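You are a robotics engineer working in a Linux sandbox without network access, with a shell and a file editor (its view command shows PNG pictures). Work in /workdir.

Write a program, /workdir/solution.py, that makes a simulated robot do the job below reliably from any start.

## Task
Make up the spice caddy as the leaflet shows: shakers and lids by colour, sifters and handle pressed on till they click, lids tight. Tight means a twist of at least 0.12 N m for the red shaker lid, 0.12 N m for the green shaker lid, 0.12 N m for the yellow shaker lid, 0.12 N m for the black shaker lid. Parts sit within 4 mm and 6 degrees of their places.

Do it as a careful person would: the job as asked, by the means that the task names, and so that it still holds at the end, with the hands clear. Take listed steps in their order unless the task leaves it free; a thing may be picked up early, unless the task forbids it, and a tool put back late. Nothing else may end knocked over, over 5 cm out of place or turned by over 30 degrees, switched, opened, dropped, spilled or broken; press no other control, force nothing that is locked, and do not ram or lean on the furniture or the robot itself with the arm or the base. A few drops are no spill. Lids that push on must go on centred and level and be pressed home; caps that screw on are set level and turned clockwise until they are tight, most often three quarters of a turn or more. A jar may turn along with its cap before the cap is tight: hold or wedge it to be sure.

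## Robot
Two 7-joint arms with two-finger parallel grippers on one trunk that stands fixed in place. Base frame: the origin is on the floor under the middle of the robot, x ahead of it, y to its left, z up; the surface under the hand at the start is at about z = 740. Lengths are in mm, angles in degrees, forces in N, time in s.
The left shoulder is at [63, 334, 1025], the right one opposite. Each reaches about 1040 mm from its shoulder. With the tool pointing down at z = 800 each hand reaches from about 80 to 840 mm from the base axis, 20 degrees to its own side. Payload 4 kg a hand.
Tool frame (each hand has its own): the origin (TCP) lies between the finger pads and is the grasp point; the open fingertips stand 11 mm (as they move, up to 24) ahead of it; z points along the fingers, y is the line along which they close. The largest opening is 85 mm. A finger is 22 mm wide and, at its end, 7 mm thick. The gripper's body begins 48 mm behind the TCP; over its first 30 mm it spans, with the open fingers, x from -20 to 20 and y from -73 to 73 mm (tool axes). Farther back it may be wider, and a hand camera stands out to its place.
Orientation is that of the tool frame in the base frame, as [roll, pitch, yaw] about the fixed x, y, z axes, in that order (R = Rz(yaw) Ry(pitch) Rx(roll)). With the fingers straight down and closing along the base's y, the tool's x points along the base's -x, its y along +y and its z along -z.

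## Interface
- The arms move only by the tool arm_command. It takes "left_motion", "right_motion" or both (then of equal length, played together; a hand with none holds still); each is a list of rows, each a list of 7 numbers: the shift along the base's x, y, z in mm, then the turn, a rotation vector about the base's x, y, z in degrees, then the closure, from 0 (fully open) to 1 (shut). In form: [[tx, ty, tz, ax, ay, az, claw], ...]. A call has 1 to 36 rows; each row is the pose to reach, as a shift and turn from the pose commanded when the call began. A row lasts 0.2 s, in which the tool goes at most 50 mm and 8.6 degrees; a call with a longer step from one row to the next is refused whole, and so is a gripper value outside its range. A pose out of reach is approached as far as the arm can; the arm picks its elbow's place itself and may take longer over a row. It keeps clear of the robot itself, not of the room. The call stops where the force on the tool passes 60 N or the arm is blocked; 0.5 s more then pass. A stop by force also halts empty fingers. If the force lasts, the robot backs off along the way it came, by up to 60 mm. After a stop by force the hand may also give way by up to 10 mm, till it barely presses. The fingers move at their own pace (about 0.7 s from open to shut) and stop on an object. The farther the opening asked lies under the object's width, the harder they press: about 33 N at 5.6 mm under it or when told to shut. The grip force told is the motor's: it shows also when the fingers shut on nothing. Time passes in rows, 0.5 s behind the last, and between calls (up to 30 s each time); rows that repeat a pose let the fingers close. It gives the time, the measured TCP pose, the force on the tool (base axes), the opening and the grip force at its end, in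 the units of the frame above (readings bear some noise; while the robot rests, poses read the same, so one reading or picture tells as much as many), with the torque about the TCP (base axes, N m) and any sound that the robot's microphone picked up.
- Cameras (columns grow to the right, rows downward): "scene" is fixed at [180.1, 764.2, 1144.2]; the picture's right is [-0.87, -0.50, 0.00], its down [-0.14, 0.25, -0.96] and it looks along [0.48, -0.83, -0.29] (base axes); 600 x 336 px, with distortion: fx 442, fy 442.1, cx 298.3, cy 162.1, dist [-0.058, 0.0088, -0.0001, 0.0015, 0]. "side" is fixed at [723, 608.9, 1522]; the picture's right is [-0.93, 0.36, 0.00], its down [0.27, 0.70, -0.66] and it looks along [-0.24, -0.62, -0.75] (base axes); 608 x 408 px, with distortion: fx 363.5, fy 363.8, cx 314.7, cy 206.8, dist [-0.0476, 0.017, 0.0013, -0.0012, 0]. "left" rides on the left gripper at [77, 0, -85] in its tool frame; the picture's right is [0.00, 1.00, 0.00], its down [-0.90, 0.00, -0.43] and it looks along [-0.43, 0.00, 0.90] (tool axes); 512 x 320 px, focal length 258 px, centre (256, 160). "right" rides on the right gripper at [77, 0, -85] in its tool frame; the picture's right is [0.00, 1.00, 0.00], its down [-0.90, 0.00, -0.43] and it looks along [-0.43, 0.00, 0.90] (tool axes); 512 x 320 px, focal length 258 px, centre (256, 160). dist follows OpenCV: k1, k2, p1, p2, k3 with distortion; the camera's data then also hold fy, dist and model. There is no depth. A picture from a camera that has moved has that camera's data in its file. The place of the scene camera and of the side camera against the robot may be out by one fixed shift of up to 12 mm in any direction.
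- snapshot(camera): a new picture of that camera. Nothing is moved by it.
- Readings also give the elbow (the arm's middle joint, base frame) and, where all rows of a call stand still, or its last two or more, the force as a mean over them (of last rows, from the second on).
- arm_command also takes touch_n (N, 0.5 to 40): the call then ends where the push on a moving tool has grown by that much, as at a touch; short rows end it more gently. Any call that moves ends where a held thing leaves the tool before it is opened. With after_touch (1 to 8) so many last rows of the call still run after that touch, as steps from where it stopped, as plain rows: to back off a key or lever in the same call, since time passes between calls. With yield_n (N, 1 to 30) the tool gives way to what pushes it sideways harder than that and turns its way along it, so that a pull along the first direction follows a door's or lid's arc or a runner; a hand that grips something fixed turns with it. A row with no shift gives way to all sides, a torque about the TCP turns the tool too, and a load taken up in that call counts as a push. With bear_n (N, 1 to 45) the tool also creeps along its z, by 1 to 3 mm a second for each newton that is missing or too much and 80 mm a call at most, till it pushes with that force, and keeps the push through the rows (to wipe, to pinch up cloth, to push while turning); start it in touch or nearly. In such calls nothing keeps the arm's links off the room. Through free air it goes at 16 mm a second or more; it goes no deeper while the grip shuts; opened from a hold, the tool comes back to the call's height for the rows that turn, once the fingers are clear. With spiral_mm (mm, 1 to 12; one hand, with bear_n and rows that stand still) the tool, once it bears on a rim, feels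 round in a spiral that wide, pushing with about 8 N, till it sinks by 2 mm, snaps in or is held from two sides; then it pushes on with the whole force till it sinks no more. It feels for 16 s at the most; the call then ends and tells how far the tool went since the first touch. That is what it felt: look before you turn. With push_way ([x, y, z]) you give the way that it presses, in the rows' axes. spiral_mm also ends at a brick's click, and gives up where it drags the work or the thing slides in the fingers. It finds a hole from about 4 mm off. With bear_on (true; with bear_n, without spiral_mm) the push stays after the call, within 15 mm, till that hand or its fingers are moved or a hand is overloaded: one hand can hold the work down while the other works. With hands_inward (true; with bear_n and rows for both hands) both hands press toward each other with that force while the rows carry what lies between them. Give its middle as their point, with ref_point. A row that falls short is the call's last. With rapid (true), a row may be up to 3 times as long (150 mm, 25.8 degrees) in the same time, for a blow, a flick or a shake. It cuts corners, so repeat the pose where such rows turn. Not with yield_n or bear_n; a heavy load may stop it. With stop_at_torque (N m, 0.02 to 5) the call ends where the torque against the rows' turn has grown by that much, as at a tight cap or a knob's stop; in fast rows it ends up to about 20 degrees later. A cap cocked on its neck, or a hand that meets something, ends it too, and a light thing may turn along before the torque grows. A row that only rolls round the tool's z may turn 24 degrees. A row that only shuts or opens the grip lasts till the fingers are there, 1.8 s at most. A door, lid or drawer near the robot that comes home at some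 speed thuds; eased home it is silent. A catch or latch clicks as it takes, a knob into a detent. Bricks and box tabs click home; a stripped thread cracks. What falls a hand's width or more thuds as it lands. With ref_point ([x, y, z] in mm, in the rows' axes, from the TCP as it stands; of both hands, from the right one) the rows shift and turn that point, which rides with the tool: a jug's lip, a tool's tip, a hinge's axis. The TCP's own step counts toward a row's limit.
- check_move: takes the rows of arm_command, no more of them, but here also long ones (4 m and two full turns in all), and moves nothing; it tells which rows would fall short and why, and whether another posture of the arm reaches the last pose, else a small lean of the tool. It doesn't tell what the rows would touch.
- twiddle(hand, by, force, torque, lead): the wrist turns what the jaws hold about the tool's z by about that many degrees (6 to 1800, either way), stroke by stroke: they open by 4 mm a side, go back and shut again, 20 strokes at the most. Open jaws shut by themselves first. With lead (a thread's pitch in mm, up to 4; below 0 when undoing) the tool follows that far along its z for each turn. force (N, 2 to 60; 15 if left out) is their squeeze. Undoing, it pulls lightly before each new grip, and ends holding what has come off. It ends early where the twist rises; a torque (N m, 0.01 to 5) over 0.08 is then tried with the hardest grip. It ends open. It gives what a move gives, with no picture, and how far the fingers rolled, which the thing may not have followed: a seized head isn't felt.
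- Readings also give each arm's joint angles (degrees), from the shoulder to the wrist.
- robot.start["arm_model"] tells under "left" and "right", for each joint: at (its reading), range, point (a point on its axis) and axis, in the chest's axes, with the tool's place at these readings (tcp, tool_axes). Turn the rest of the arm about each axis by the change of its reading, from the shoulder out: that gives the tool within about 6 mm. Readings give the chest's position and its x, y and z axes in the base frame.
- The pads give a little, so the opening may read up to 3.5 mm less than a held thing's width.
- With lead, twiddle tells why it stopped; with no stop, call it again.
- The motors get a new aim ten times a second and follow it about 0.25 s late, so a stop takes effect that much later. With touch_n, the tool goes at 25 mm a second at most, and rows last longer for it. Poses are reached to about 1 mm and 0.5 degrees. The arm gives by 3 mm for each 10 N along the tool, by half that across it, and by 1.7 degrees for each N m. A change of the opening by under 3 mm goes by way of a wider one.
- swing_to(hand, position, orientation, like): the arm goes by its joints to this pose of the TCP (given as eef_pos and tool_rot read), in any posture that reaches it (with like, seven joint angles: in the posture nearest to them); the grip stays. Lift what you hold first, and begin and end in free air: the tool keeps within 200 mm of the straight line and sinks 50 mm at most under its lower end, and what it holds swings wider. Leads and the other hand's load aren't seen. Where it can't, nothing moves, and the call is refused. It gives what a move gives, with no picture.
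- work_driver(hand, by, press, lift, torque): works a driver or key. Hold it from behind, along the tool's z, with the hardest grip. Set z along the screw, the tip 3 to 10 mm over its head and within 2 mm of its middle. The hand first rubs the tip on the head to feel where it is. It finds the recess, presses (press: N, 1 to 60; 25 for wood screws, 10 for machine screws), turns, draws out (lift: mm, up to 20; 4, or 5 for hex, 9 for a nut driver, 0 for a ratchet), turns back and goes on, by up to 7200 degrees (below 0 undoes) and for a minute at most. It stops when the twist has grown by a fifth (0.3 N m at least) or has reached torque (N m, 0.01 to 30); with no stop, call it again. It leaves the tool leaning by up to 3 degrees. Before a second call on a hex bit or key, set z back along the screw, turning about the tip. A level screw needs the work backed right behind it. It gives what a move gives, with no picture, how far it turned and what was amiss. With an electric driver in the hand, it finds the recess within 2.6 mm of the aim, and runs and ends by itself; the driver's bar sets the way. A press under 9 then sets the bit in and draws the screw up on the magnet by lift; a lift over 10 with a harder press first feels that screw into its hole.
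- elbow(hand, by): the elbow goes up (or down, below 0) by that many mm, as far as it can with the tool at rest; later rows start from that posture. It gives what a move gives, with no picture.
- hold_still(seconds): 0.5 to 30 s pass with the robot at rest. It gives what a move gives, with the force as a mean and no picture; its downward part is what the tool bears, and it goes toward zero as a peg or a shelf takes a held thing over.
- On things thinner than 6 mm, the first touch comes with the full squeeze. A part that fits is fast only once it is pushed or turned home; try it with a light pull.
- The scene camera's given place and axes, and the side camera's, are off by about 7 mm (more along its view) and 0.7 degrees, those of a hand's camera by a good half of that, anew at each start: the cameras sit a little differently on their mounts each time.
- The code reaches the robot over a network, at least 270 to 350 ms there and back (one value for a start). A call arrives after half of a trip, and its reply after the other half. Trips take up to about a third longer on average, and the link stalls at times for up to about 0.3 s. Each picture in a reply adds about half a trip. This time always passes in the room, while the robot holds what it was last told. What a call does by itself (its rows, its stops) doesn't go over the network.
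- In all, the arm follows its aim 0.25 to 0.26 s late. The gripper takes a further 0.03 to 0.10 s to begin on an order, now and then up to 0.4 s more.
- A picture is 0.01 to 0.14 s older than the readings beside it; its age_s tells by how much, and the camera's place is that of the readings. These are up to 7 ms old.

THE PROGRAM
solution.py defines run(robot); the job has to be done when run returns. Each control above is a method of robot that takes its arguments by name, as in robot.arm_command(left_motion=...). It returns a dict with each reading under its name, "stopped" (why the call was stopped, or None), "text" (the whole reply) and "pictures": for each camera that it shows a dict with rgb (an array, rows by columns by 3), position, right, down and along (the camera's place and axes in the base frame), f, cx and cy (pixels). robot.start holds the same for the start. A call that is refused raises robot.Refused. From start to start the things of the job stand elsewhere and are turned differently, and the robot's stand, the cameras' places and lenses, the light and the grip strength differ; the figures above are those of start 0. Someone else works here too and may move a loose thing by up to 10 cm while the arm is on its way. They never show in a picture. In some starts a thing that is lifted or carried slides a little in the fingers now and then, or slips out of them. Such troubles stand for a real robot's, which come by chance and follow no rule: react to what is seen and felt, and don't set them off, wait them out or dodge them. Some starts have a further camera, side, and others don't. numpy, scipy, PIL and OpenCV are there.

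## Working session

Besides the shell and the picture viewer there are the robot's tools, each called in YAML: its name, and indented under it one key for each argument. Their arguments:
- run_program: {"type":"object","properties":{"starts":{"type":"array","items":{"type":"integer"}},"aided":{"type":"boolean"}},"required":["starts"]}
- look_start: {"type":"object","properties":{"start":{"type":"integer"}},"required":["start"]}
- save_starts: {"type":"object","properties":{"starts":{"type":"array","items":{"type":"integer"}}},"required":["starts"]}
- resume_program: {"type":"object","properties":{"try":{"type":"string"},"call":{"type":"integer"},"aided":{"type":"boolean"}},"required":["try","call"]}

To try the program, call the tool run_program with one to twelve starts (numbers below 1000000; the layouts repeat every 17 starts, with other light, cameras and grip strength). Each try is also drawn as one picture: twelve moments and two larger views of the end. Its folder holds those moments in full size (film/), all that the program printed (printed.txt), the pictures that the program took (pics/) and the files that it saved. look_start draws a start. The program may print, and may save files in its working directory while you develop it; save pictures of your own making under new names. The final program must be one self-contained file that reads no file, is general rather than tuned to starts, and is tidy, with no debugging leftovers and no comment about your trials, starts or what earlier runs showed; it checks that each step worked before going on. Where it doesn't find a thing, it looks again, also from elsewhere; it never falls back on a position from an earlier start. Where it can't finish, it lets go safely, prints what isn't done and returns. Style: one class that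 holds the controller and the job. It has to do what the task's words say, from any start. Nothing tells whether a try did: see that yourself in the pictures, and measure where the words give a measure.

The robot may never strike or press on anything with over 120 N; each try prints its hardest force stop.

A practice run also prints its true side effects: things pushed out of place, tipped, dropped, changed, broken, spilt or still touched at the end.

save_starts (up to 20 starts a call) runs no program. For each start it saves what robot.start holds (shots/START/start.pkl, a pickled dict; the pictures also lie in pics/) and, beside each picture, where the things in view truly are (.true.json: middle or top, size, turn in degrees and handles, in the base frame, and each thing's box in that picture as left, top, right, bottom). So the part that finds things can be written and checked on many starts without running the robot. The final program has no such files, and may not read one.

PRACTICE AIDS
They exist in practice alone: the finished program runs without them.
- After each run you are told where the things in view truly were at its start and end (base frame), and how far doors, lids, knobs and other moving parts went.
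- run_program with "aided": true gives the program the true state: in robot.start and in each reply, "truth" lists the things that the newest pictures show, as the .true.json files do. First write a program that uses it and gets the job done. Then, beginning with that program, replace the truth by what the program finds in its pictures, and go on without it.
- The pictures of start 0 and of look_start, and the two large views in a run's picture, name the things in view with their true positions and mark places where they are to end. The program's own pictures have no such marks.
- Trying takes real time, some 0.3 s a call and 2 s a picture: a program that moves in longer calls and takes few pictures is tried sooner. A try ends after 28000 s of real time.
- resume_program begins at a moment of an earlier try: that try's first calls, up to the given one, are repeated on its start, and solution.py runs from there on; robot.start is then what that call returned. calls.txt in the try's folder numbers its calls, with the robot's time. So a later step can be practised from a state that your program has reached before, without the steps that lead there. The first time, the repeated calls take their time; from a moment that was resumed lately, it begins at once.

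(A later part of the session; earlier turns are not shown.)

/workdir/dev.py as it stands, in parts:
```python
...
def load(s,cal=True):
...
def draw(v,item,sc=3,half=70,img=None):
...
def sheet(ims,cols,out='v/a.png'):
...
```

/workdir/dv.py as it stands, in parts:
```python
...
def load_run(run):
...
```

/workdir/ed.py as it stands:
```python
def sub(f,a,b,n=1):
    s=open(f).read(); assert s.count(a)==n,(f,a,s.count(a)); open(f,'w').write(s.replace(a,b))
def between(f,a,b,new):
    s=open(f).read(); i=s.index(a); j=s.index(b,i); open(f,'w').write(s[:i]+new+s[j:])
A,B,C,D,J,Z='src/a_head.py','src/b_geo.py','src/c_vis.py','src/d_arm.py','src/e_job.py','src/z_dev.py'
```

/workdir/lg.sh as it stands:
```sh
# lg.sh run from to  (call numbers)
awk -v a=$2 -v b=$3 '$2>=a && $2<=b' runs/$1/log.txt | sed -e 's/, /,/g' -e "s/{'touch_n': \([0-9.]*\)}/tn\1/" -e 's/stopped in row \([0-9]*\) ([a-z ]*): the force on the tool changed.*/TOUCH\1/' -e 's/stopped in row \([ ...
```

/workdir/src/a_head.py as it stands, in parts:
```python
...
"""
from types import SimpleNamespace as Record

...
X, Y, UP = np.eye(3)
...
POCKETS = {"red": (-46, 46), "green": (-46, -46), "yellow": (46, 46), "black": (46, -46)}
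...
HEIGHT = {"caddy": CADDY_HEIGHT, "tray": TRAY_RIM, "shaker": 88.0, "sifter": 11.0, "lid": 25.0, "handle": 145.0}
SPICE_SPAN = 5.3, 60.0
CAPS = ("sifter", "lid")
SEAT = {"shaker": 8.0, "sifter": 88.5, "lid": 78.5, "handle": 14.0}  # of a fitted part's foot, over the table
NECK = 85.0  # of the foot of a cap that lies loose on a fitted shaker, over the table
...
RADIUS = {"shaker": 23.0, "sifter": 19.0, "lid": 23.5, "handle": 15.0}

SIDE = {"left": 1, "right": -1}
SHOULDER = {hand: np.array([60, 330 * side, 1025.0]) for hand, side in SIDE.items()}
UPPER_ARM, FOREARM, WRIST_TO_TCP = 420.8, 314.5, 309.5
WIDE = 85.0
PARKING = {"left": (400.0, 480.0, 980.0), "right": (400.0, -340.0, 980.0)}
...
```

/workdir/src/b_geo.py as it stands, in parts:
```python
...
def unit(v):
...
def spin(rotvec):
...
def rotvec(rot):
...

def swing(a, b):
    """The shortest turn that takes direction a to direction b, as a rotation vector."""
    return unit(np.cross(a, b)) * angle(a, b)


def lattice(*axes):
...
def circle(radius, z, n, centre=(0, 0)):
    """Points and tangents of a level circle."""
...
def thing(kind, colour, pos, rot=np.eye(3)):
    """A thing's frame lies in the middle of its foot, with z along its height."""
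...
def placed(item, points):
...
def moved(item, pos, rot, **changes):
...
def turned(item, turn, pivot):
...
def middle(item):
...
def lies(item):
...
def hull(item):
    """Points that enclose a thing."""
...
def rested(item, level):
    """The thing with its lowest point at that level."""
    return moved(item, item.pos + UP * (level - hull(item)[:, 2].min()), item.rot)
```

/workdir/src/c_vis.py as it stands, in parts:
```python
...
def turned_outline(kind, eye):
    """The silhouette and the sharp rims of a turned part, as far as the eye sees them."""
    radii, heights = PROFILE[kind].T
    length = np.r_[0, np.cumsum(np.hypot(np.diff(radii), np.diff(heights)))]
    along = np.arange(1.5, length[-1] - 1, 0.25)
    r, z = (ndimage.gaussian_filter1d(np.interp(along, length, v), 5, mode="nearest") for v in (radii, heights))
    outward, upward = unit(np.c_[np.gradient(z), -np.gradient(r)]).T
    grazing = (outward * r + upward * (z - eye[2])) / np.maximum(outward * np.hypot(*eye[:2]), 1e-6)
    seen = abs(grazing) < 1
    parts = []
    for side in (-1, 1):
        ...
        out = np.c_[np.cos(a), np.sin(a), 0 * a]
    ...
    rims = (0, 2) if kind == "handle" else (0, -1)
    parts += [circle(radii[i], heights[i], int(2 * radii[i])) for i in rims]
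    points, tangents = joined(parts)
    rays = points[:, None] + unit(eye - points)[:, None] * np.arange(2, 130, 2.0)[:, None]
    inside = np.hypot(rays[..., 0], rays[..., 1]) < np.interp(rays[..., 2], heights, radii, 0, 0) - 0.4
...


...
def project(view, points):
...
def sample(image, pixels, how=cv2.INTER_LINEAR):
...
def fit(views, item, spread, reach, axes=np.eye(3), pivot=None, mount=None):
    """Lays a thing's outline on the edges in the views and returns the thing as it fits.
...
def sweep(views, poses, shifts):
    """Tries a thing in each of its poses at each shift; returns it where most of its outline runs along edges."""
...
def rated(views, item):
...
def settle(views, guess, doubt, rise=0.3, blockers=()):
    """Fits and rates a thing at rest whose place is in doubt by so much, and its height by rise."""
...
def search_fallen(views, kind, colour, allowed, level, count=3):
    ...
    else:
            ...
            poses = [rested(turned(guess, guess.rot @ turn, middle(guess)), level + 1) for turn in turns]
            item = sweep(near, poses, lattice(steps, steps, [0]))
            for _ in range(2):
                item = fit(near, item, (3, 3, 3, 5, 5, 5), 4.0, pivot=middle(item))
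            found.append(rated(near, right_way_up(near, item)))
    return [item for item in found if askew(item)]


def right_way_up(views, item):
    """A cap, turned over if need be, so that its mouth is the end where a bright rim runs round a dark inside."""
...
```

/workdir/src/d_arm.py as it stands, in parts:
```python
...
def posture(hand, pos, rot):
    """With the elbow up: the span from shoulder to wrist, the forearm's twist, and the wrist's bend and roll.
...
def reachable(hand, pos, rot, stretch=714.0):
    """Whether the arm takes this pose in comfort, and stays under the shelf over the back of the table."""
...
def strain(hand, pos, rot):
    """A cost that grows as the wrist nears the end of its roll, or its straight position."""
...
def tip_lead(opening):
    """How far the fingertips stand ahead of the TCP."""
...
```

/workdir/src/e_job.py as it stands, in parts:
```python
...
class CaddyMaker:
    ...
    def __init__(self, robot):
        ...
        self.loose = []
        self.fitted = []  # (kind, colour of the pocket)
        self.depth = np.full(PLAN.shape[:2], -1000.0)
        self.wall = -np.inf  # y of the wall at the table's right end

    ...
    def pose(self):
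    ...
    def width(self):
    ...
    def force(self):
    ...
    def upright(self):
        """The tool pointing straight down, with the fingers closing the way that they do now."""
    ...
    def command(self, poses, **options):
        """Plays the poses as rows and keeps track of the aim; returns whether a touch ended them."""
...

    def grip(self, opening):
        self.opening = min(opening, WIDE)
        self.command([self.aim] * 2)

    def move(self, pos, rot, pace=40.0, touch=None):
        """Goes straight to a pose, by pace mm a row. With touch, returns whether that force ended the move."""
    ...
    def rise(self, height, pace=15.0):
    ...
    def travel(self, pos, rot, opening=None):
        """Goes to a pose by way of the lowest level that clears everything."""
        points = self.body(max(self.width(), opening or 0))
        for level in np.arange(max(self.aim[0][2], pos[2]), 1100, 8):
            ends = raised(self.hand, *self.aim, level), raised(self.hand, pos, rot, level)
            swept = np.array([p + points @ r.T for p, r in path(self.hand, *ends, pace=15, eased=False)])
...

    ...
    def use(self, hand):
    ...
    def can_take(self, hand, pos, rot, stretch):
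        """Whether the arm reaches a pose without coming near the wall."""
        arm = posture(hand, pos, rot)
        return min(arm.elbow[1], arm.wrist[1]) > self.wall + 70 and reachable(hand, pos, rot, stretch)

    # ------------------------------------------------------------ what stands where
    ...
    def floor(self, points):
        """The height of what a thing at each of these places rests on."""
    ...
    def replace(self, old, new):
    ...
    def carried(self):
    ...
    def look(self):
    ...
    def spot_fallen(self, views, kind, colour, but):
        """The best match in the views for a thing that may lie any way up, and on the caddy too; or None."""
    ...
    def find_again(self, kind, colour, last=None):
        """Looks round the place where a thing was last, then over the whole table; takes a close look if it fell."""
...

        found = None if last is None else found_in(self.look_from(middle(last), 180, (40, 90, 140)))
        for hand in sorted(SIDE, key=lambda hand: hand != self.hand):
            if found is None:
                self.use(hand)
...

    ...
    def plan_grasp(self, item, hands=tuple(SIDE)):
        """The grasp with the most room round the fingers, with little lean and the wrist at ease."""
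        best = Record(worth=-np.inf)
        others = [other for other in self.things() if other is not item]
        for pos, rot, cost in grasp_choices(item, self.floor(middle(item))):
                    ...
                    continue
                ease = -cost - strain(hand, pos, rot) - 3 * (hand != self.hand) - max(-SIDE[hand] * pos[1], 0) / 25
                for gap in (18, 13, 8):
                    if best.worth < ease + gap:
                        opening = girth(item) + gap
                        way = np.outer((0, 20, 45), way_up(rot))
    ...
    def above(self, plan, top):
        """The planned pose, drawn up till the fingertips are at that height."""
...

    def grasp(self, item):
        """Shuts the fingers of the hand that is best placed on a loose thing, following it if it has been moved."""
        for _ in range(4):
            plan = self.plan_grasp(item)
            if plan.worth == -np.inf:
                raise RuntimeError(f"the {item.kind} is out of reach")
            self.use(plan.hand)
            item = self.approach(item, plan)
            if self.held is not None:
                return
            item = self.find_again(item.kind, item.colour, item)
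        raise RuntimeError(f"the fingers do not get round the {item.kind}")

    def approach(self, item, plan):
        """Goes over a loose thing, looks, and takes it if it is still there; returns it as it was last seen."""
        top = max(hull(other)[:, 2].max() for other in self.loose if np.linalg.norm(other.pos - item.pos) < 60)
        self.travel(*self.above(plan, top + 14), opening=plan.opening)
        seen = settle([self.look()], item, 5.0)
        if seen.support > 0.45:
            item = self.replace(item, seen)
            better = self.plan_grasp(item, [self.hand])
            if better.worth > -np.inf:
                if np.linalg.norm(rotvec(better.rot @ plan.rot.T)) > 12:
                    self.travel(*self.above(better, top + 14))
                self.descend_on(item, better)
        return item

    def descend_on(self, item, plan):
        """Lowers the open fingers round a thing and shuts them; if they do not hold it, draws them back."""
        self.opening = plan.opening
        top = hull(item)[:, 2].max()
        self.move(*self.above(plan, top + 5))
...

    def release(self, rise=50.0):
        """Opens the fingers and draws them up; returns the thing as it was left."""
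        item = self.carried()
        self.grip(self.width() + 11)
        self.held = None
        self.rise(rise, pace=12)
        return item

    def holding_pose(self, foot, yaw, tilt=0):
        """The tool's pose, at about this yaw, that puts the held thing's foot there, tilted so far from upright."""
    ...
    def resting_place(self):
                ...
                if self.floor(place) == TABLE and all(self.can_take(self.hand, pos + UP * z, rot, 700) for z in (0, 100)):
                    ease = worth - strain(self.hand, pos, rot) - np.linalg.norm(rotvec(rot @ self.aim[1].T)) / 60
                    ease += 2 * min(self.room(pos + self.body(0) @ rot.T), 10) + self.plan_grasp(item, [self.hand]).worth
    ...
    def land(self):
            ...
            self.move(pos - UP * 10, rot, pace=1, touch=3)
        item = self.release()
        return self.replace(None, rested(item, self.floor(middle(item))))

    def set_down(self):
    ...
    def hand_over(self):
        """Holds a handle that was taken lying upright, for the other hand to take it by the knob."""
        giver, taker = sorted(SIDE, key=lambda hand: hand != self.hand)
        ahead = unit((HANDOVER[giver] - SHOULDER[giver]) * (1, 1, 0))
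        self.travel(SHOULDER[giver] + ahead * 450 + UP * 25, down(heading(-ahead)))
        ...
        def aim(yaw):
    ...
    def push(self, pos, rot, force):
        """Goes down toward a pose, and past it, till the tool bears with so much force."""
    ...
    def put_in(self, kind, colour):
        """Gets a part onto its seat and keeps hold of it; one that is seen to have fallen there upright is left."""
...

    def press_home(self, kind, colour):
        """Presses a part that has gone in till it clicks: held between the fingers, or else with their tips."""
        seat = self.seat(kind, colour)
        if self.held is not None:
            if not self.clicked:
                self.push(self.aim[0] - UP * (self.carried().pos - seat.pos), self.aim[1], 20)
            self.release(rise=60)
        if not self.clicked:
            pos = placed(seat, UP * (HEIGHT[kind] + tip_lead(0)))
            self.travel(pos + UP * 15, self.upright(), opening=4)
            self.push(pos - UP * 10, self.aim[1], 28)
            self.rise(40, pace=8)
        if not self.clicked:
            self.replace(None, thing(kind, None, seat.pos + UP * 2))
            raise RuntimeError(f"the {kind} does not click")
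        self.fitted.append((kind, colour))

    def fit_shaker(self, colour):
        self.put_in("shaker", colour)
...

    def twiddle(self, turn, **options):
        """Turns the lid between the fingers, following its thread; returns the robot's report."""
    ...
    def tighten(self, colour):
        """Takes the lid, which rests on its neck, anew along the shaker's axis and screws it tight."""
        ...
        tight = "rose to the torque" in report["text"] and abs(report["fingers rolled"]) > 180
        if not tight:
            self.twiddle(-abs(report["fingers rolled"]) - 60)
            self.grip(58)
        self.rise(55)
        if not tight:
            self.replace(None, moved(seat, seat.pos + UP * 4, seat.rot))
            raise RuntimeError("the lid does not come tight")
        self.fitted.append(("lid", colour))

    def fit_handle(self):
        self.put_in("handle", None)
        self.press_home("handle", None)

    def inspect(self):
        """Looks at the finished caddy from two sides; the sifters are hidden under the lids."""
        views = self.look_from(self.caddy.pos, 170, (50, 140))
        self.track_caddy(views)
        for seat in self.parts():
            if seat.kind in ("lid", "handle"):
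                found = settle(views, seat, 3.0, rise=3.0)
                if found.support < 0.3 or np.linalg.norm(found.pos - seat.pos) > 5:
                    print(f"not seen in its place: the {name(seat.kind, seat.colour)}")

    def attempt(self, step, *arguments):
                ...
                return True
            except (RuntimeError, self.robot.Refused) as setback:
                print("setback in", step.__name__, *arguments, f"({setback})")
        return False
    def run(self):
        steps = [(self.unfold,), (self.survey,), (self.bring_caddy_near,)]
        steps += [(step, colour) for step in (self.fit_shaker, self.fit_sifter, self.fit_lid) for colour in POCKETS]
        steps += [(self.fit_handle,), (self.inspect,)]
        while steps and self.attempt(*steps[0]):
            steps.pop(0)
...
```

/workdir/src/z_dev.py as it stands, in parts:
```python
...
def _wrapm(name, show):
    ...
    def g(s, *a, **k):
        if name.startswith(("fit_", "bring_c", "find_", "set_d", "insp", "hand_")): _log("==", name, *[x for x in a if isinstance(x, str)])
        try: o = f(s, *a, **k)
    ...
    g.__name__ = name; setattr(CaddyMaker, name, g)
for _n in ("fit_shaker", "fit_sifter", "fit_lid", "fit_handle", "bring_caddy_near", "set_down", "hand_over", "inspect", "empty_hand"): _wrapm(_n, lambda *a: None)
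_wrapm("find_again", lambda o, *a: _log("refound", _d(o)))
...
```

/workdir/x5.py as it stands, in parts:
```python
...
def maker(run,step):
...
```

```bash
cd /workdir && cat > x7.py <<'EOF'
import pickle,sys,glob,numpy as np
from scipy.spatial.transform import Rotation as Ro
for f in sorted(glob.glob('runs/01[124]_*/replies.pkl')):
    R=pickle.load(open(f,'rb')); best={'left':(1e9,),'right':(1e9,)}
    for i,(n,k,o) in enumerate(R):
        if n!='arm_command' or isinstance(o,str): continue
        h='left' if 'left_motion' in k else 'right'; g='right' if h=='left' else 'left'
        q=np.array(o[g+'_eef_pos'])
        if abs(q[0]-400)>8 or abs(q[2]-980)>8: continue
        p=np.array(o[h+'_eef_pos']); z=Ro.from_euler('xyz',o[h+'_tool_rot'],degrees=True).as_matrix()[:,2]; w=p-309.5*z
        d=np.linalg.norm((w-q)[:2])
        if d<best[h][0]: best[h]=(round(d),w.round().astype(int).tolist(),'meet' in o['text'])
    print(f[5:16],best['left'],best['right'])
EOF
python3 x7.py
```

```text
011_start52 (259, [409, -81, 1118], False) (469, [424, 12, 1163], False)
011_start53 (303, [502, -57, 1119], False) (323, [402, 156, 1165], False)
011_start54 (285, [505, -74, 1238], False) (468, [479, 19, 1208], False)
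011_start55 (360, [424, 20, 1237], False) (366, [423, 114, 1199], False)
011_start57 (315, [490, -37, 1199], False) (438, [508, 56, 1162], False)
011_start58 (316, [493, -37, 1238], False) (428, [499, 63, 1237], False)
011_start60 (367, [430, 26, 1238], False) (360, [437, 122, 1209], False)
011_start62 (292, [443, -51, 1178], False) (308, [471, 181, 1212], False)
011_start63 (360, [431, 19, 1235], False) (365, [436, 115, 1199], False)
011_start64 (305, [431, -37, 1178], False) (423, [447, 59, 1159], False)
011_start65 (289, [465, -60, 1199], False) (332, [416, 149, 1210], False)
011_start67 (385, [454, 42, 1177], False) (304, [446, 178, 1208], False)
012_start68 (285, [360, -59, 1221], False) (436, [441, 46, 1160], False)
012_start69 (257, [455, -90, 1178], False) (475, [470, 9, 1207], False)
012_start70 (301, [500, -55, 1179], False) (325, [411, 153, 1159], False)
012_start71 (295, [496, -62, 1148], False) (454, [470, 30, 1214], False)
012_start72 (379, [433, 38, 1119], False) (348, [439, 134, 1211], False)
012_start73 (351, [572, -34, 1102], False) (308, [430, 174, 1162], False)
012_start76 (342, [548, -31, 1100], False) (288, [358, 196, 1213], False)
012_start77 (367, [437, 26, 1174], False) (359, [444, 121, 1173], False)
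012_start78 (355, [497, -1, 1200], False) (368, [434, 114, 1162], False)
012_start81 (305, [424, -36, 1118], False) (422, [434, 58, 1165], False)
012_start83 (322, [483, -28, 1238], False) (419, [483, 69, 1198], False)
012_start84 (382, [452, 39, 1197], False) (301, [437, 184, 1174], False)
014_start89 (360, [425, 19, 1237], False) (368, [427, 113, 1206], False)
014_start91 (301, [576, -95, 1197], False) (438, [508, 55, 1174], False)
014_start92 (122, [387, -219, 1139], False) (465, [586, 56, 1214], False)
014_start93 (438, [362, 98, 1200], False) (286, [365, 196, 1162], False)
014_start94 (365, [429, 24, 1197], False) (362, [437, 119, 1212], False)
014_start95 (360, [507, 3, 1119], False) (360, [440, 122, 1181], False)
014_start96 (291, [442, -52, 1075], False) (314, [473, 175, 1211], False)
014_start97 (362, [441, 19, 1237], False) (366, [440, 116, 1182], False)
```

```bash
cd /workdir && cat dv.py t5.py | head -70; sh lg.sh 014_start92 199 214 130
```

```text
import pickle, glob, sys, re, ast
for f in ('a_head','b_geo','c_vis','d_arm','e_job'): exec(open(f'/workdir/src/{f}.py').read())
COL=dict(paprika='red',oregano='green',garlic='yellow',pepper='black')
def euler(r): return Rotation.from_euler('xyz',r,degrees=True).as_matrix()
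def load_run(run):
    R=pickle.load(open(f'runs/{run}/replies.pkl','rb')); log=open(f'runs/{run}/log.txt').read()
    m=ast.literal_eval(re.search(r'mounts (.*)',log).group(1)); mount=dict(zip(SIDE,map(np.array,m)))
    V={}; st=None
    for i,(name,k,o) in enumerate(R):
        if isinstance(o,str): continue
        if name!='snapshot': st=o; continue
        h=k['camera']
        if h not in SIDE: continue
        v=make_view(o['pictures'][h],np.array(st[h+'_eef_pos']),euler(st[h+'_tool_rot']),st[h+'_grip_width'],mount[h]); v.rgb=o['pictures'][h]['rgb']; v.n=i+1; v.hand=h; v.width=st[h+'_grip_width']; v.truth=o.get('truth'); V[i+1]=v
    for h in SIDE:
        t=table_tone([v for v in V.values() if v.hand==h][:4])
        for v in V.values():
            if v.hand==h: v.tones-=t
    return V,R
def big(v,sc=2,g=.7):
    return cv2.resize((255*(v.rgb/255.)**g).astype(np.uint8),None,fx=sc,fy=sc,interpolation=cv2.INTER_CUBIC)[...,::-1].copy()
def label(im,t):
    cv2.putText(im,str(t),(4,14),0,.45,(0,0,0),3); cv2.putText(im,str(t),(4,14),0,.45,(0,255,255),1); return im
def draw(v,item,sc=3,half=70,dots=True):
    P,_=outline(item,(v.pos-item.pos)@item.rot); uv=project(v,placed(item,P)); c=(uv.max(0)+uv.min(0))/2
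    im=cv2.getRectSubPix(v.rgb,(2*half+1,)*2,tuple(map(float,c))); im=cv2.resize((255*(im/255.)**.7).astype(np.uint8),None,fx=sc,fy=sc,interpolation=cv2.INTER_CUBIC)[...,::-1].copy()
    if dots:
        for q in uv: cv2.circle(im,tuple(((q-c+half+.5)*sc-.5).round().astype(int).tolist()),1,(255,255,0),-1)
    return im
def sheet(ims,cols,out='v/a.png'):
    ims=list(ims)
    while len(ims)%cols: ims.append(ims[0]*0)
    cv2.imwrite(out,np.concatenate([np.concatenate(ims[i:i+cols],1) for i in range(0,len(ims),cols)],0))
exec(open('dv.py').read())
def logged(run,word):
    out=[]
    for l in open(f'runs/{run}/log.txt'):
        m=re.match(r'(\d+) (\d+) (%s) (\w+) (\w+) (\[.*?\]) z(\[.*?\]) y(\S+) s(\S+) r(\S+)'%word,l)
        if m:
            z=unit(ast.literal_eval(m[7])); R=spin(swing(UP,z))@spin(UP*float(m[8]))
            t=thing(m[4],None if m[5]=='None' else m[5],ast.literal_eval(m[6]),R); t.support=float(m[9]); t.rating=float(m[10]); out.append((int(m[2]),t))
    return out
if __name__=='__main__':
    V,R=load_run('008_start15'); L=dict(logged('008_start15','settle')); L.update(logged('008_start15','in_hand'))
    ims=[]
    for n,k in ((96,96),(127,127),(163,163),(184,184)):
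        v=V[n]; t=L[k]; eye=(v.pos-t.pos)@t.rot; q=round(heading(eye)/90); Rf=t.rot@spin(UP*90*q)
        for depth in (23.2,20.9):
            g=np.stack(np.meshgrid(np.arange(-26,26,.125),np.arange(72,-6,-.125)),-1)
            P=t.pos+np.dstack([np.full(g.shape[:2],depth),g])@Rf.T
            im=sample(v.rgb,project(v,P),cv2.INTER_CUBIC); im=(255*(im/255.)**.6).astype(np.uint8)[...,::-1].copy()
            for z in range(0,71,5): cv2.line(im,(0,(72-z)*8),(12 if z%10 else 24,(72-z)*8),(255,255,0)); 
            for y in range(-25,26,5): cv2.line(im,((y+26)*8,0),((y+26)*8,12),(255,255,0))
            ims.append(im)
    sheet(ims[::2]+ims[1::2],4)
515 199 r [583.3,-37.2,889.6] [-180,0,104] F [-1,1,0] w 0.0 
515 199 DROPPED sifter None [596.5,-70.9,864.5]
515 199 !! the held thing left the tool
515 199 == find_again sifter
517 200 r [583.7,-38.5,950.2] [-180,0,104] F [0,0,1] w 0.0 
520 201 r [583.9,-38,949.8] [180,0,140] F [1,0,0] w 85.1 
523 203 r [583.3,-38.4,949.8] [-180,0,90] F [0,-1,0] w 85.1 
527 205 r [583.7,-38.4,950.1] [-180,0,40] F [0,-1,0] w 85.1 
537 207 r [586.7,-129.7,949.7] [-180,0,140] F [1,0,-1] w 85.1 
539 208 r [586.2,-129.9,920.6] [-180,0,140] F [0,0,0] w 85.1 tn6
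543 210 r [586,-129.2,920] [-180,0,90] F [-1,1,0] w 85.1 
547 212 r [586.6,-128.4,920.5] [180,0,40] F [0,1,0] w 85.1 
547 213 refound sifter None [586.7,-128.3,755.6] z[-0.123,-0.241,-0.963] y178.9 s0.88 r0.61 ERR[0.1,-0.6,5.3] tilt 164/180
547 213 == fit_sifter red
556 214 r [533.6,-169,919.7] [180,0,15] F [0,0,0] w 56.3 
```

```bash
cd /workdir && cat > x8.py <<'EOF'
from x5 import *
V,R=load_run('014_start92'); m=maker('014_start92',7)
vs=[V[k] for k in (209,211,213)]
m.loose=[t for t in m.loose if np.linalg.norm(t.pos[:2]-(659,-234))>20]
f=m.spot_fallen(vs,'sifter',None,None); print(middle(f),f.rot[:,2],f.support,f.rating)
print([ (u['name'],u['centre'],u['tilt']) for u in vs[0].truth if 'sifter' in u['name']])
g=rested(turned(f,swing(f.rot[:,2],-UP),middle(f)),744)
for _ in range(2): g=fit(vs,g,(3,3,.5,0,0,0),4.0,pivot=middle(g))
g=rated(vs,g); print(middle(g),g.support,g.rating)
sheet([draw(v,t,sc=4,half=45) for t in (f,g) for v in vs],3)
EOF
python3 x8.py
```

```text
[ 586.05152754 -129.60146563  750.36104515] [-0.12486734 -0.24085779 -0.96249451] 0.875 0.61044645
[('white sifter', [533.0, -168.0, 745.0], 0), ('white sifter', [586.0, -129.0, 745.0], 180), ('white sifter', [551.0, -280.0, 745.0], 0), ('white sifter', [549.0, -349.0, 745.0], 0)]
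[ 586.10353864 -128.73769691  748.85547801] 0.6402439 0.47002608
```

View /workdir/v/a.png

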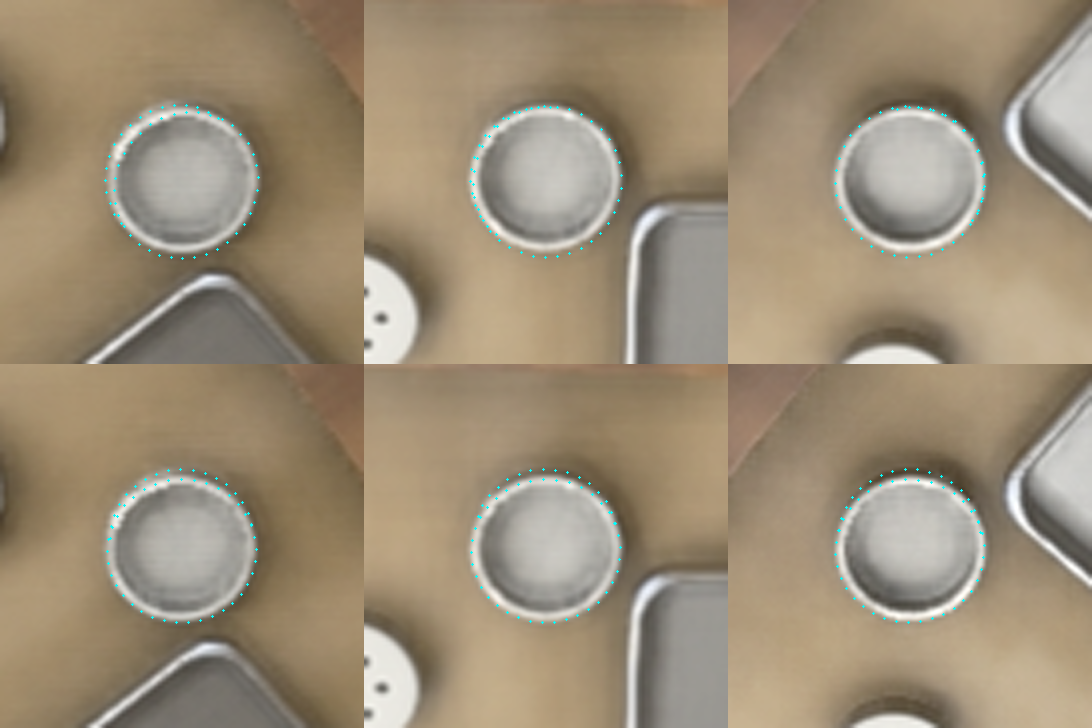

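```bash
cd /workdir && cp -r src src_v4 && python3 - <<'EOF'
from ed import *
sub(B,'''    return moved(item, item.pos + UP * (level - hull(item)[:, 2].min()), item.rot)
''','''    return moved(item, item.pos + UP * (level - hull(item)[:, 2].min()), item.rot)


def laid_flat(item):
    """The thing tipped onto the nearest of its ends, faces or lines of its side."""
    axis = item.rot[:, 2]
    item = turned(item, swing(axis, unit(axis * ((1, 1, 0) if lies(item) else UP))), middle(item))
    if item.kind == "shaker" and lies(item):
        top = max(np.r_[item.rot.T[:2], -item.rot.T[:2]], key=lambda face: face[2])
        item = turned(item, swing(top, UP), middle(item))
    return item
''')
sub(C,'''            item = sweep(near, poses, lattice(steps, steps, [0]))
            for _ in range(2):
                item = fit(near, item, (3, 3, 3, 5, 5, 5), 4.0, pivot=middle(item))
            found.append(rated(near, right_way_up(near, item)))
''','''            item = sweep(near, poses, lattice(steps, steps, [0]))
            flat = sweep(near, [rested(laid_flat(item), level)], lattice(steps, steps, [0]))
            for _ in range(2):
                item = fit(near, item, (3, 3, 3, 5, 5, 5), 4.0, pivot=middle(item))
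                flat = fit(near, flat, (3, 3, 0.5, 0, 0, 5), 4.0, pivot=middle(flat))
            found.append(rated(near, right_way_up(near, flat if flat.support > item.support - 0.08 else item)))
''')
EOF
sed -i 's/,744)$/,740)/' x8.py; python3 x8.py; grep -l TRUTH runs/013*/log.txt
```

```text
[ 586.05152754 -129.60146563  750.36104515] [-0.12486734 -0.24085779 -0.96249451] 0.875 0.61044645
[('white sifter', [533.0, -168.0, 745.0], 0), ('white sifter', [586.0, -129.0, 745.0], 180), ('white sifter', [551.0, -280.0, 745.0], 0), ('white sifter', [549.0, -349.0, 745.0], 0)]
[ 586.28250955 -129.61416474  746.00036255] 0.5731707 0.42426893
runs/013_start85/log.txt
runs/013_start86/log.txt
runs/013_start87/log.txt
runs/013_start88/log.txt
runs/013_start89/log.txt
runs/013_start90/log.txt
```

```bash
cd /workdir && cat > x9.py <<'EOF'
from x5 import *
ims=[]
for run,ns,kind,nm in (('014_start92',(209,211,213),'sifter','sifter'),('014_start91',(402,404,406),'lid','black lid')):
    V,R=load_run(run); vs=[V[k] for k in ns]
    u=[u for u in vs[0].truth if nm in u['name'] and u['tilt']>170][0]; print(u['centre'])
    g=thing(kind,None if kind=='sifter' else 'black',np.array(u['centre'])+UP*HEIGHT[kind]/2,spin(Y*180))
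    for v in vs:
        ims.append(draw(v,g,sc=5,half=36))
        a=np.arange(0,360,5); rr=np.arange(RADIUS[kind]-6,RADIUS[kind]+3,.5)
        P=g.pos+np.stack([np.outer(rr,np.cos(np.radians(a))),np.outer(rr,np.sin(np.radians(a))),np.zeros((len(rr),len(a)))],-1)
        print(np.round(sample(v.image,project(v,P)).mean((1,2))).astype(int), rr[0])
sheet(ims,3)
EOF
python3 x9.py
```

```text
[586.0, -129.0, 745.0]
[112 110 109 107 107 108 115 126 141 154 157 149 133 114  98  86  81  79] 13.0
[124 122 120 117 116 117 124 137 154 169 175 167 147 125 106  96  92  91] 13.0
[124 122 119 117 115 115 121 134 151 168 175 167 148 126 108  97  93  92] 13.0Traceback (most recent call last):
  File "/workdir/x9.py", line 5, in <module>
    u=[u for u in vs[0].truth if nm in u['name'] and u['tilt']>170][0]; print(u['centre'])
      ~~~~~~~~~~~~~~~~~~~~~~~~~~~~~~~~~~~~~~~~~~~~~~~~~~~~~~~~~~~~~^^^
IndexError: list index out of range
```

View /workdir/v/a.png

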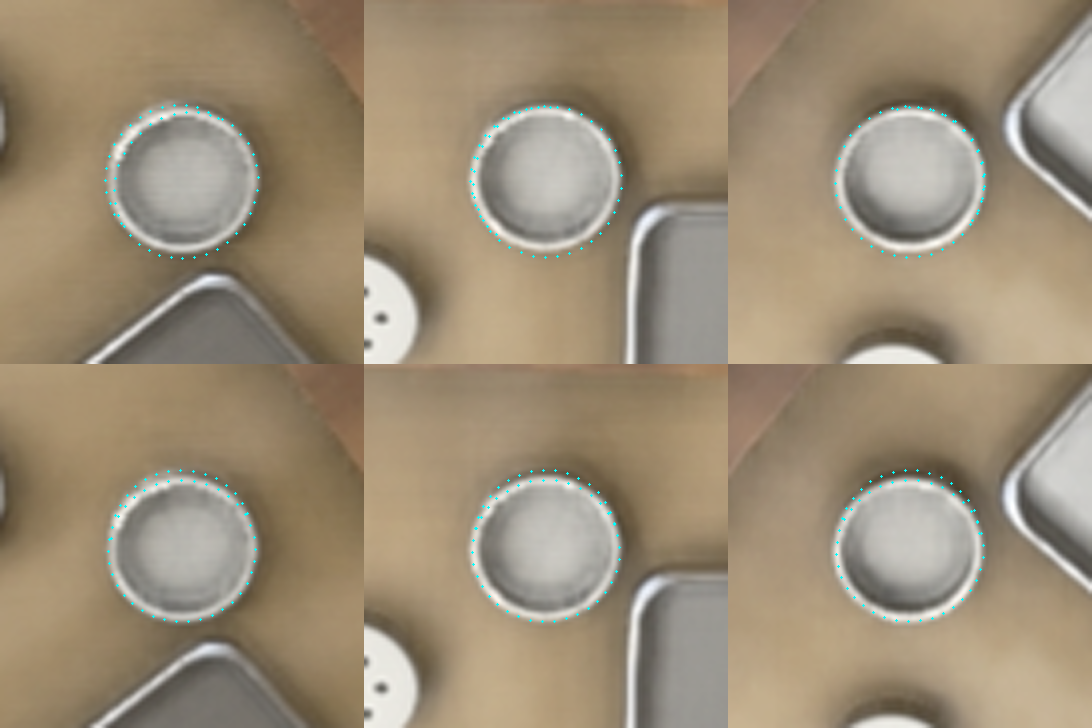

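```bash
cd /workdir && sed -i "s/'black lid'/'lid'/" x9.py && python3 x9.py; python3 x5.py v/b.png 013_start85 013_start86 013_start87 013_start88 013_start90 2>&1 | cut -c1-130
```

```text
[586.0, -129.0, 745.0]
[112 110 109 107 107 108 115 126 141 154 157 149 133 114  98  86  81  79] 13.0
[124 122 120 117 116 117 124 137 154 169 175 167 147 125 106  96  92  91] 13.0
[124 122 119 117 115 115 121 134 151 168 175 167 148 126 108  97  93  92] 13.0
[731.0, -60.0, 752.0]
[ 5  5  5  5  6  9 13 17 21 23 25 29 34 39 43 45 47 47] 17.5
[ 6  6  6  7  8 11 16 21 25 28 30 33 37 41 44 46 47 48] 17.5
[12 12 11 11 13 18 25 33 38 42 44 46 51 57 61 64 65 66] 17.5
85 169 sifter None [-1, 0, 0] 835 0 0 r0.89 5s plan -15 -2
85 187 sifter None [0, 0, 1] 745 0 0 r0.85 5s plan 11 9
85 205 sifter None [-1, -2, -2] 835 0 0 r0.94 4s plan -18 -2
85 222 sifter None [0, 0, 1] 749 0 0 r0.84 3s plan 9 6
85 240 lid red [0, 0, 1] 756 0 0 r0.84 1s plan 12 19
85 258 lid green [-1, 1, 1] 756 0 0 r0.81 2s plan 12 9
85 276 lid yellow [0, 1, 1] 756 0 0 r0.84 1s plan 12 19
86 169 sifter None [0, 1, 2] 835 0 0 r0.65 5s plan -20 -2  FALSE [ 678. -275.  763.] r0.42 tilt 56
86 186 sifter None [-2, 0, 1] 749 0 0 r0.67 4s plan 12 8
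86 205 sifter None [0, 0, 0] 835 0 0 r0.60 4s plan -19 -2
86 221 sifter None [1, -1, 1] 745 0 0 r0.78 4s plan 11 36
86 240 lid red [-1, 1, 1] 835 0 0 r0.51 2s plan 2 2
86 257 lid green [0, 0, 1] 756 0 0 r0.64 1s plan 12 10
86 275 lid yellow [-1, 1, 1] 756 0 0 r0.65 1s plan 12 10
87 181 sifter None [1, 0, 1] 779 0 0 r0.77 4s plan -6 -0
87 201 sifter None [1, 3, 1] 745 0 0 r0.79 6s plan 12 12
87 218 sifter None [1, 1, 1] 745 0 0 r0.82 3s plan 12 10
87 236 sifter None [0, 1, 1] 745 0 0 r0.86 4s plan 12 10
013_start87 254 lid red NONE [('red shaker lid', [511.0, -119.0, 759.0], 162), ('red shaker lid', [511.0, -119.0, 759.0], 162)]
013_start87 272 lid green NONE [('green shaker lid', [147.0, 135.0, 58.0], 180), ('green shaker lid', [147.0, 135.0, 58.0], 180)]
87 290 lid yellow [0, 1, 1] 756 0 0 r0.72 2s plan 6 6
87 307 lid black [0, 1, 1] 756 0 0 r0.66 2s plan 12 31
88 177 sifter None [-1, 1, 1] 749 0 0 r0.65 4s plan 12 30
88 195 sifter None [0, 1, 1] 745 0 0 r0.69 4s plan 12 46  FALSE [ 775. -228.  762.] r0.44 tilt 54
013_start88 213 sifter None NONE [('white sifter', [530.0, -165.0, 745.0], 0), ('white sifter', [569.0, 40.0, 835.0], 0), ('white 
88 240 sifter None [-1, 2, 1] 749 0 0 r0.73 4s plan 12 21
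88 258 lid red [-1, 1, 1] 786 178 180 r0.59 3s plan -46 1
88 275 lid green [0, 1, 1] 756 0 0 r0.74 2s plan 12 10
88 292 lid yellow [0, 0, 1] 756 0 0 r0.74 1s plan 12 14
90 167 sifter None [-1, -1, 1] 745 0 0 r0.81 3s plan 14 11
90 187 sifter None [-1, 1, 1] 745 0 0 r0.89 5s plan 14 12
90 214 sifter None [-1, 1, 1] 745 0 0 r0.82 4s plan 14 12
90 232 sifter None [-2, 2, 1] 745 0 0 r0.92 6s plan 14 13
90 249 lid red [0, 1, 1] 756 0 0 r0.84 1s plan 12 28
013_start90 268 lid green NONE [('green shaker lid', [518.0, 139.0, 838.0], 27), ('green shaker lid', [518.0, 139.0, 838.0], 27)]
90 286 lid yellow [-1, 1, 1] 756 0 0 r0.83 1s plan 12 18
```

View /workdir/v/a.png

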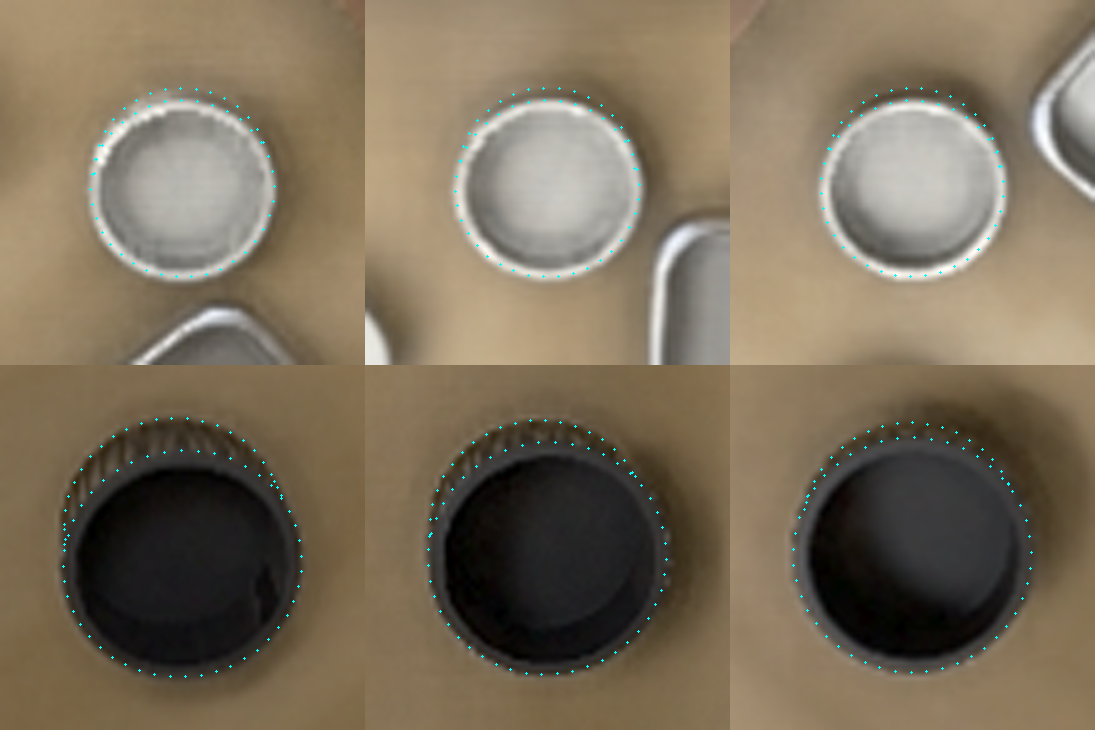

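```bash
cd /workdir && python3 - <<'EOF'
from ed import *
sub(C,'''    parts += [circle(radii[i], heights[i], int(2 * radii[i])) for i in rims]
''','''    parts += [circle(radii[i], heights[i], int(2 * radii[i])) for i in rims]
    parts += [circle(radii[0] - CAP_WALL, 0, 36)] * (kind in CAPS and bool(eye[2] < 0))
''')
sub(A,'''CAPS = ("sifter", "lid")
''','''CAPS, CAP_WALL = ("sifter", "lid"), 2.4
''')
EOF
python3 x8.py; python3 - <<'EOF'
import os; os.chdir('/workdir')
from x5 import *
for run,ns,kind,col,step in (('014_start91',(402,404,406),'lid','black',14),('014_start91',(318,320,322),'lid','yellow',13)):
    V,R=load_run(run); vs=[V[k] for k in ns]; m=maker(run,step); m.loose=[t for t in m.loose if t.colour!=col]
    f=m.spot_fallen(vs,kind,col,None); print(middle(f),f.rot[:,2],f.support,f.rating,[(u['centre'],u['tilt']) for u in vs[0].truth if col+' shaker lid' in u['name']])
EOF
```

```text
[ 586.13088065 -129.0640642   745.50000085] [ 5.47354743e-09 -4.55176811e-08 -1.00000000e+00] 0.8808566 0.65893143
[('white sifter', [533.0, -168.0, 745.0], 0), ('white sifter', [586.0, -129.0, 745.0], 180), ('white sifter', [551.0, -280.0, 745.0], 0), ('white sifter', [549.0, -349.0, 745.0], 0)]
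[ 586.13155772 -129.06337443  746.20327229] 0.88453346 0.6616818
[731.07869936 -59.99829835 752.40000021] [ 2.96797796e-09 -8.55723365e-09 -1.00000000e+00] 0.8931606 0.4979383 [([731.0, -60.0, 752.0], 180)]
[ 715.57754926 -116.59502626  762.72898766] [9.34656333e-01 3.55552442e-01 4.59411242e-08] 0.7812177 0.6198393 [([716.0, -116.0, 764.0], 90)]
```

```bash
cd /workdir && python3 - <<'EOF'
from ed import *
# aim is kept while the fingers work
sub(J,'''    def grip(self, opening):
        self.opening = min(opening, WIDE)
        self.command([self.aim] * 2)
''','''    def grip(self, opening):
        aim, self.opening = self.aim, min(opening, WIDE)
        self.command([aim] * 2)
        self.aim = aim
''')
# travel: never an empty range
sub(J,'''        for level in np.arange(max(self.aim[0][2], pos[2]), 1100, 8):
''','''        for level in itertools.count(max(self.aim[0][2], pos[2]), 8):
''')
sub(A,'''from types import''','''import itertools
from types import''')
# parked hand
sub(J,'''        """Whether the arm reaches a pose without coming near the wall."""
        arm = posture(hand, pos, rot)
        return min(arm.elbow[1], arm.wrist[1]) > self.wall + 70 and reachable(hand, pos, rot, stretch)
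''','''        """Whether the arm reaches a pose without coming near the wall or the parked hand."""
        arm, parked = posture(hand, pos, rot), np.array(PARKING[OTHER[hand]][:2])
        apart = min(np.linalg.norm(point[:2] - parked) for point in (pos, arm.wrist, arm.elbow)) > 200
        return apart and min(arm.elbow[1], arm.wrist[1]) > self.wall + 70 and reachable(hand, pos, rot, stretch)
''')
sub(A,'''SIDE = {"left": 1, "right": -1}
''','''SIDE, OTHER = {"left": 1, "right": -1}, {"left": "right", "right": "left"}
''')
sub(J,'''        for hand in sorted(SIDE, key=lambda hand: hand != self.hand):
''','''        for hand in (self.hand, OTHER[self.hand]):
''')
sub(J,'''        giver, taker = sorted(SIDE, key=lambda hand: hand != self.hand)
''','''        giver, taker = self.hand, OTHER[self.hand]
''')
# plans that failed
sub(J,'''        self.fitted = []  # (kind, colour of the pocket)
''','''        self.fitted = []  # (kind, colour of the pocket)
        self.failed = []  # grasps that did not take
''')
sub(J,'''                ease = -cost - strain(hand, pos, rot) - 3 * (hand != self.hand) - max(-SIDE[hand] * pos[1], 0) / 25
''','''                ease = -cost - strain(hand, pos, rot) - 3 * (hand != self.hand) - max(-SIDE[hand] * pos[1], 0) / 25
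                ease -= 6 * sum(old.hand == hand and np.linalg.norm(old.pos - pos) < 20
                                and turn_between(old.rot, rot) < 25 for old in self.failed)
''')
sub(B,'''def swing(a, b):''','''def turn_between(rot, other):
    return np.linalg.norm(rotvec(rot @ other.T))


def swing(a, b):''')
sub(J,'np.linalg.norm(rotvec(better.rot @ plan.rot.T)) > 12','turn_between(better.rot, plan.rot) > 12')
sub(J,'np.linalg.norm(rotvec(rot @ self.aim[1].T)) / 60','turn_between(rot, self.aim[1]) / 60')
between(J,'''    def grasp(self, item):''','''    def descend_on(''','''    def grasp(self, item):
        """Shuts the fingers of the hand that is best placed on a loose thing, following it if it has been moved."""
        for _ in range(4):
            plan = self.plan_grasp(item)
            self.use(plan.hand)
            try:
                item = self.approach(item, plan)
            finally:
                self.failed += [plan] * (self.held is None)
            if self.held is not None:
                return
            item = self.find_again(item.kind, item.colour, item)
        raise RuntimeError(f"the fingers do not get round the {item.kind}")

    def approach(self, item, plan):
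        """Goes over a loose thing, looks, and takes it if it is still there; returns it as it was last seen."""
        if plan.worth == -np.inf:
            raise RuntimeError(f"the {item.kind} is out of reach")
        top = max(hull(other)[:, 2].max() for other in self.loose if np.linalg.norm(other.pos - item.pos) < 60)
        self.travel(*self.above(plan, top + 14), opening=plan.opening)
        seen = settle([self.look()], item, 5.0)
        if seen.support > 0.45:
            item = self.replace(item, seen)
            better = self.plan_grasp(item, [self.hand])
            if better.worth > -np.inf:
                if turn_between(better.rot, plan.rot) > 12:
                    self.travel(*self.above(better, top + 14))
                self.descend_on(item, better)
        return item

''')
sub(J,'''        best = Record(worth=-np.inf)
        others = [other''','''        best = Record(hand=self.hand, pos=item.pos, rot=item.rot, worth=-np.inf)
        others = [other''')
between(J,'''    def release(self''','''    def holding_pose(''','''    def release(self):
        """Eases off and opens the fingers."""
        if self.force() > 4:
            self.move(self.pose()[0], self.aim[1])
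        self.grip(self.width() + 11)
        self.held = None

''')
sub(J,'''        item = self.release()
        return self.replace(None, rested(item, self.floor(middle(item))))
''','''        item = self.carried()
        self.release()
        item = self.replace(None, rested(item, self.floor(middle(item))))
        self.rise(50)
        return item
''')
between(J,'''    def press_home(''','''    def twiddle(''','''    def press_home(self, kind, colour):
        """Presses a part that has gone in till it clicks: held between the fingers, or else with their tips."""
        seat = self.seat(kind, colour)
        if self.held is not None:
            if not self.clicked:
                self.push(self.aim[0] - UP * (self.carried().pos - seat.pos), self.aim[1], 20)
            self.release()
        if not self.clicked:
            loose = self.replace(None, thing(kind, None, seat.pos + UP * 2))
            pos = placed(seat, UP * (HEIGHT[kind] + tip_lead(0)))
            self.travel(pos + UP * 15, self.upright(), opening=4)
            self.push(pos - UP * 10, self.aim[1], 28)
            if not self.clicked:
                self.rise(40)
                raise RuntimeError(f"the {kind} does not click")
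            self.replace(loose, None)

''')
between(J,'''        if not tight:
            self.twiddle(-abs''','''    def inspect(''','''        if not tight:
            self.replace(None, moved(seat, seat.pos + UP * 4, seat.rot))
            self.twiddle(-abs(report["fingers rolled"]) - 60)
            self.grip(58)
            self.rise(55)
            raise RuntimeError("the lid does not come tight")

    def install(self, kind, colour=None):
        """Puts a part in and makes it fast, then draws the hand clear of it."""
        if (kind, colour) in self.fitted:
            return
        self.put_in(kind, colour)
        if kind == "lid":
            self.tighten(colour)
        elif kind != "shaker":
            self.press_home(kind, colour)
        elif self.held is not None:
            self.release()
        self.fitted.append((kind, colour))
        self.rise(55)

''')
sub(J,'''        steps += [(step, colour) for step in (self.fit_shaker, self.fit_sifter, self.fit_lid) for colour in POCKETS]
        steps += [(self.fit_handle,), (self.inspect,)]
''','''        steps += [(self.install, kind, colour) for kind in ("shaker", "sifter", "lid") for colour in POCKETS]
        steps += [(self.install, "handle"), (self.inspect,)]
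''')
sub(J,'''            except (RuntimeError, self.robot.Refused) as setback:
                print("setback''','''            except (RuntimeError, ValueError, self.robot.Refused) as setback:
                print("setback''')
sub(Z,'''("fit_shaker", "fit_sifter", "fit_lid", "fit_handle", "bring''','''("install", "bring''')
sub(Z,'''name.startswith(("fit_", ''','''name.startswith(("install", ''')
EOF
grep -n "release(\|\.rise(" src/e_job.py; sed -n '/def tighten/,/def inspect/p' src/e_job.py
```

```text
78:            self.rise(20)
421:    def release(self):
468:        self.release()
470:        self.rise(50)
520:            self.rise(28, pace=8)
574:        self.rise(50)
660:            self.rise(pos[2] + free + 8 - self.aim[0][2], pace=6)
680:            self.release()
687:                self.rise(40)
711:            self.rise(55)
724:            self.release()
726:        self.rise(55)
    def tighten(self, colour):
        """Takes the lid, which rests on its neck, anew along the shaker's axis and screws it tight."""
        seat = self.seat("lid", colour)
        if self.held is None:
            self.travel(seat.pos + UP * 60, self.upright(), opening=58)
        self.grip(58)
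        self.held = None
        self.move(seat.pos + UP * 31, self.upright(), pace=6)
        report = self.twiddle(720, torque=0.2)
        tight = "rose to the torque" in report["text"] and abs(report["fingers rolled"]) > 180
        if not tight:
            self.replace(None, moved(seat, seat.pos + UP * 4, seat.rot))
            self.twiddle(-abs(report["fingers rolled"]) - 60)
            self.grip(58)
            self.rise(55)
            raise RuntimeError("the lid does not come tight")

    def install(self, kind, colour=None):
        """Puts a part in and makes it fast, then draws the hand clear of it."""
        if (kind, colour) in self.fitted:
            return
        self.put_in(kind, colour)
        if kind == "lid":
            self.tighten(colour)
        elif kind != "shaker":
            self.press_home(kind, colour)
        elif self.held is not None:
            self.release()
        self.fitted.append((kind, colour))
        self.rise(55)

    def inspect(self):
```

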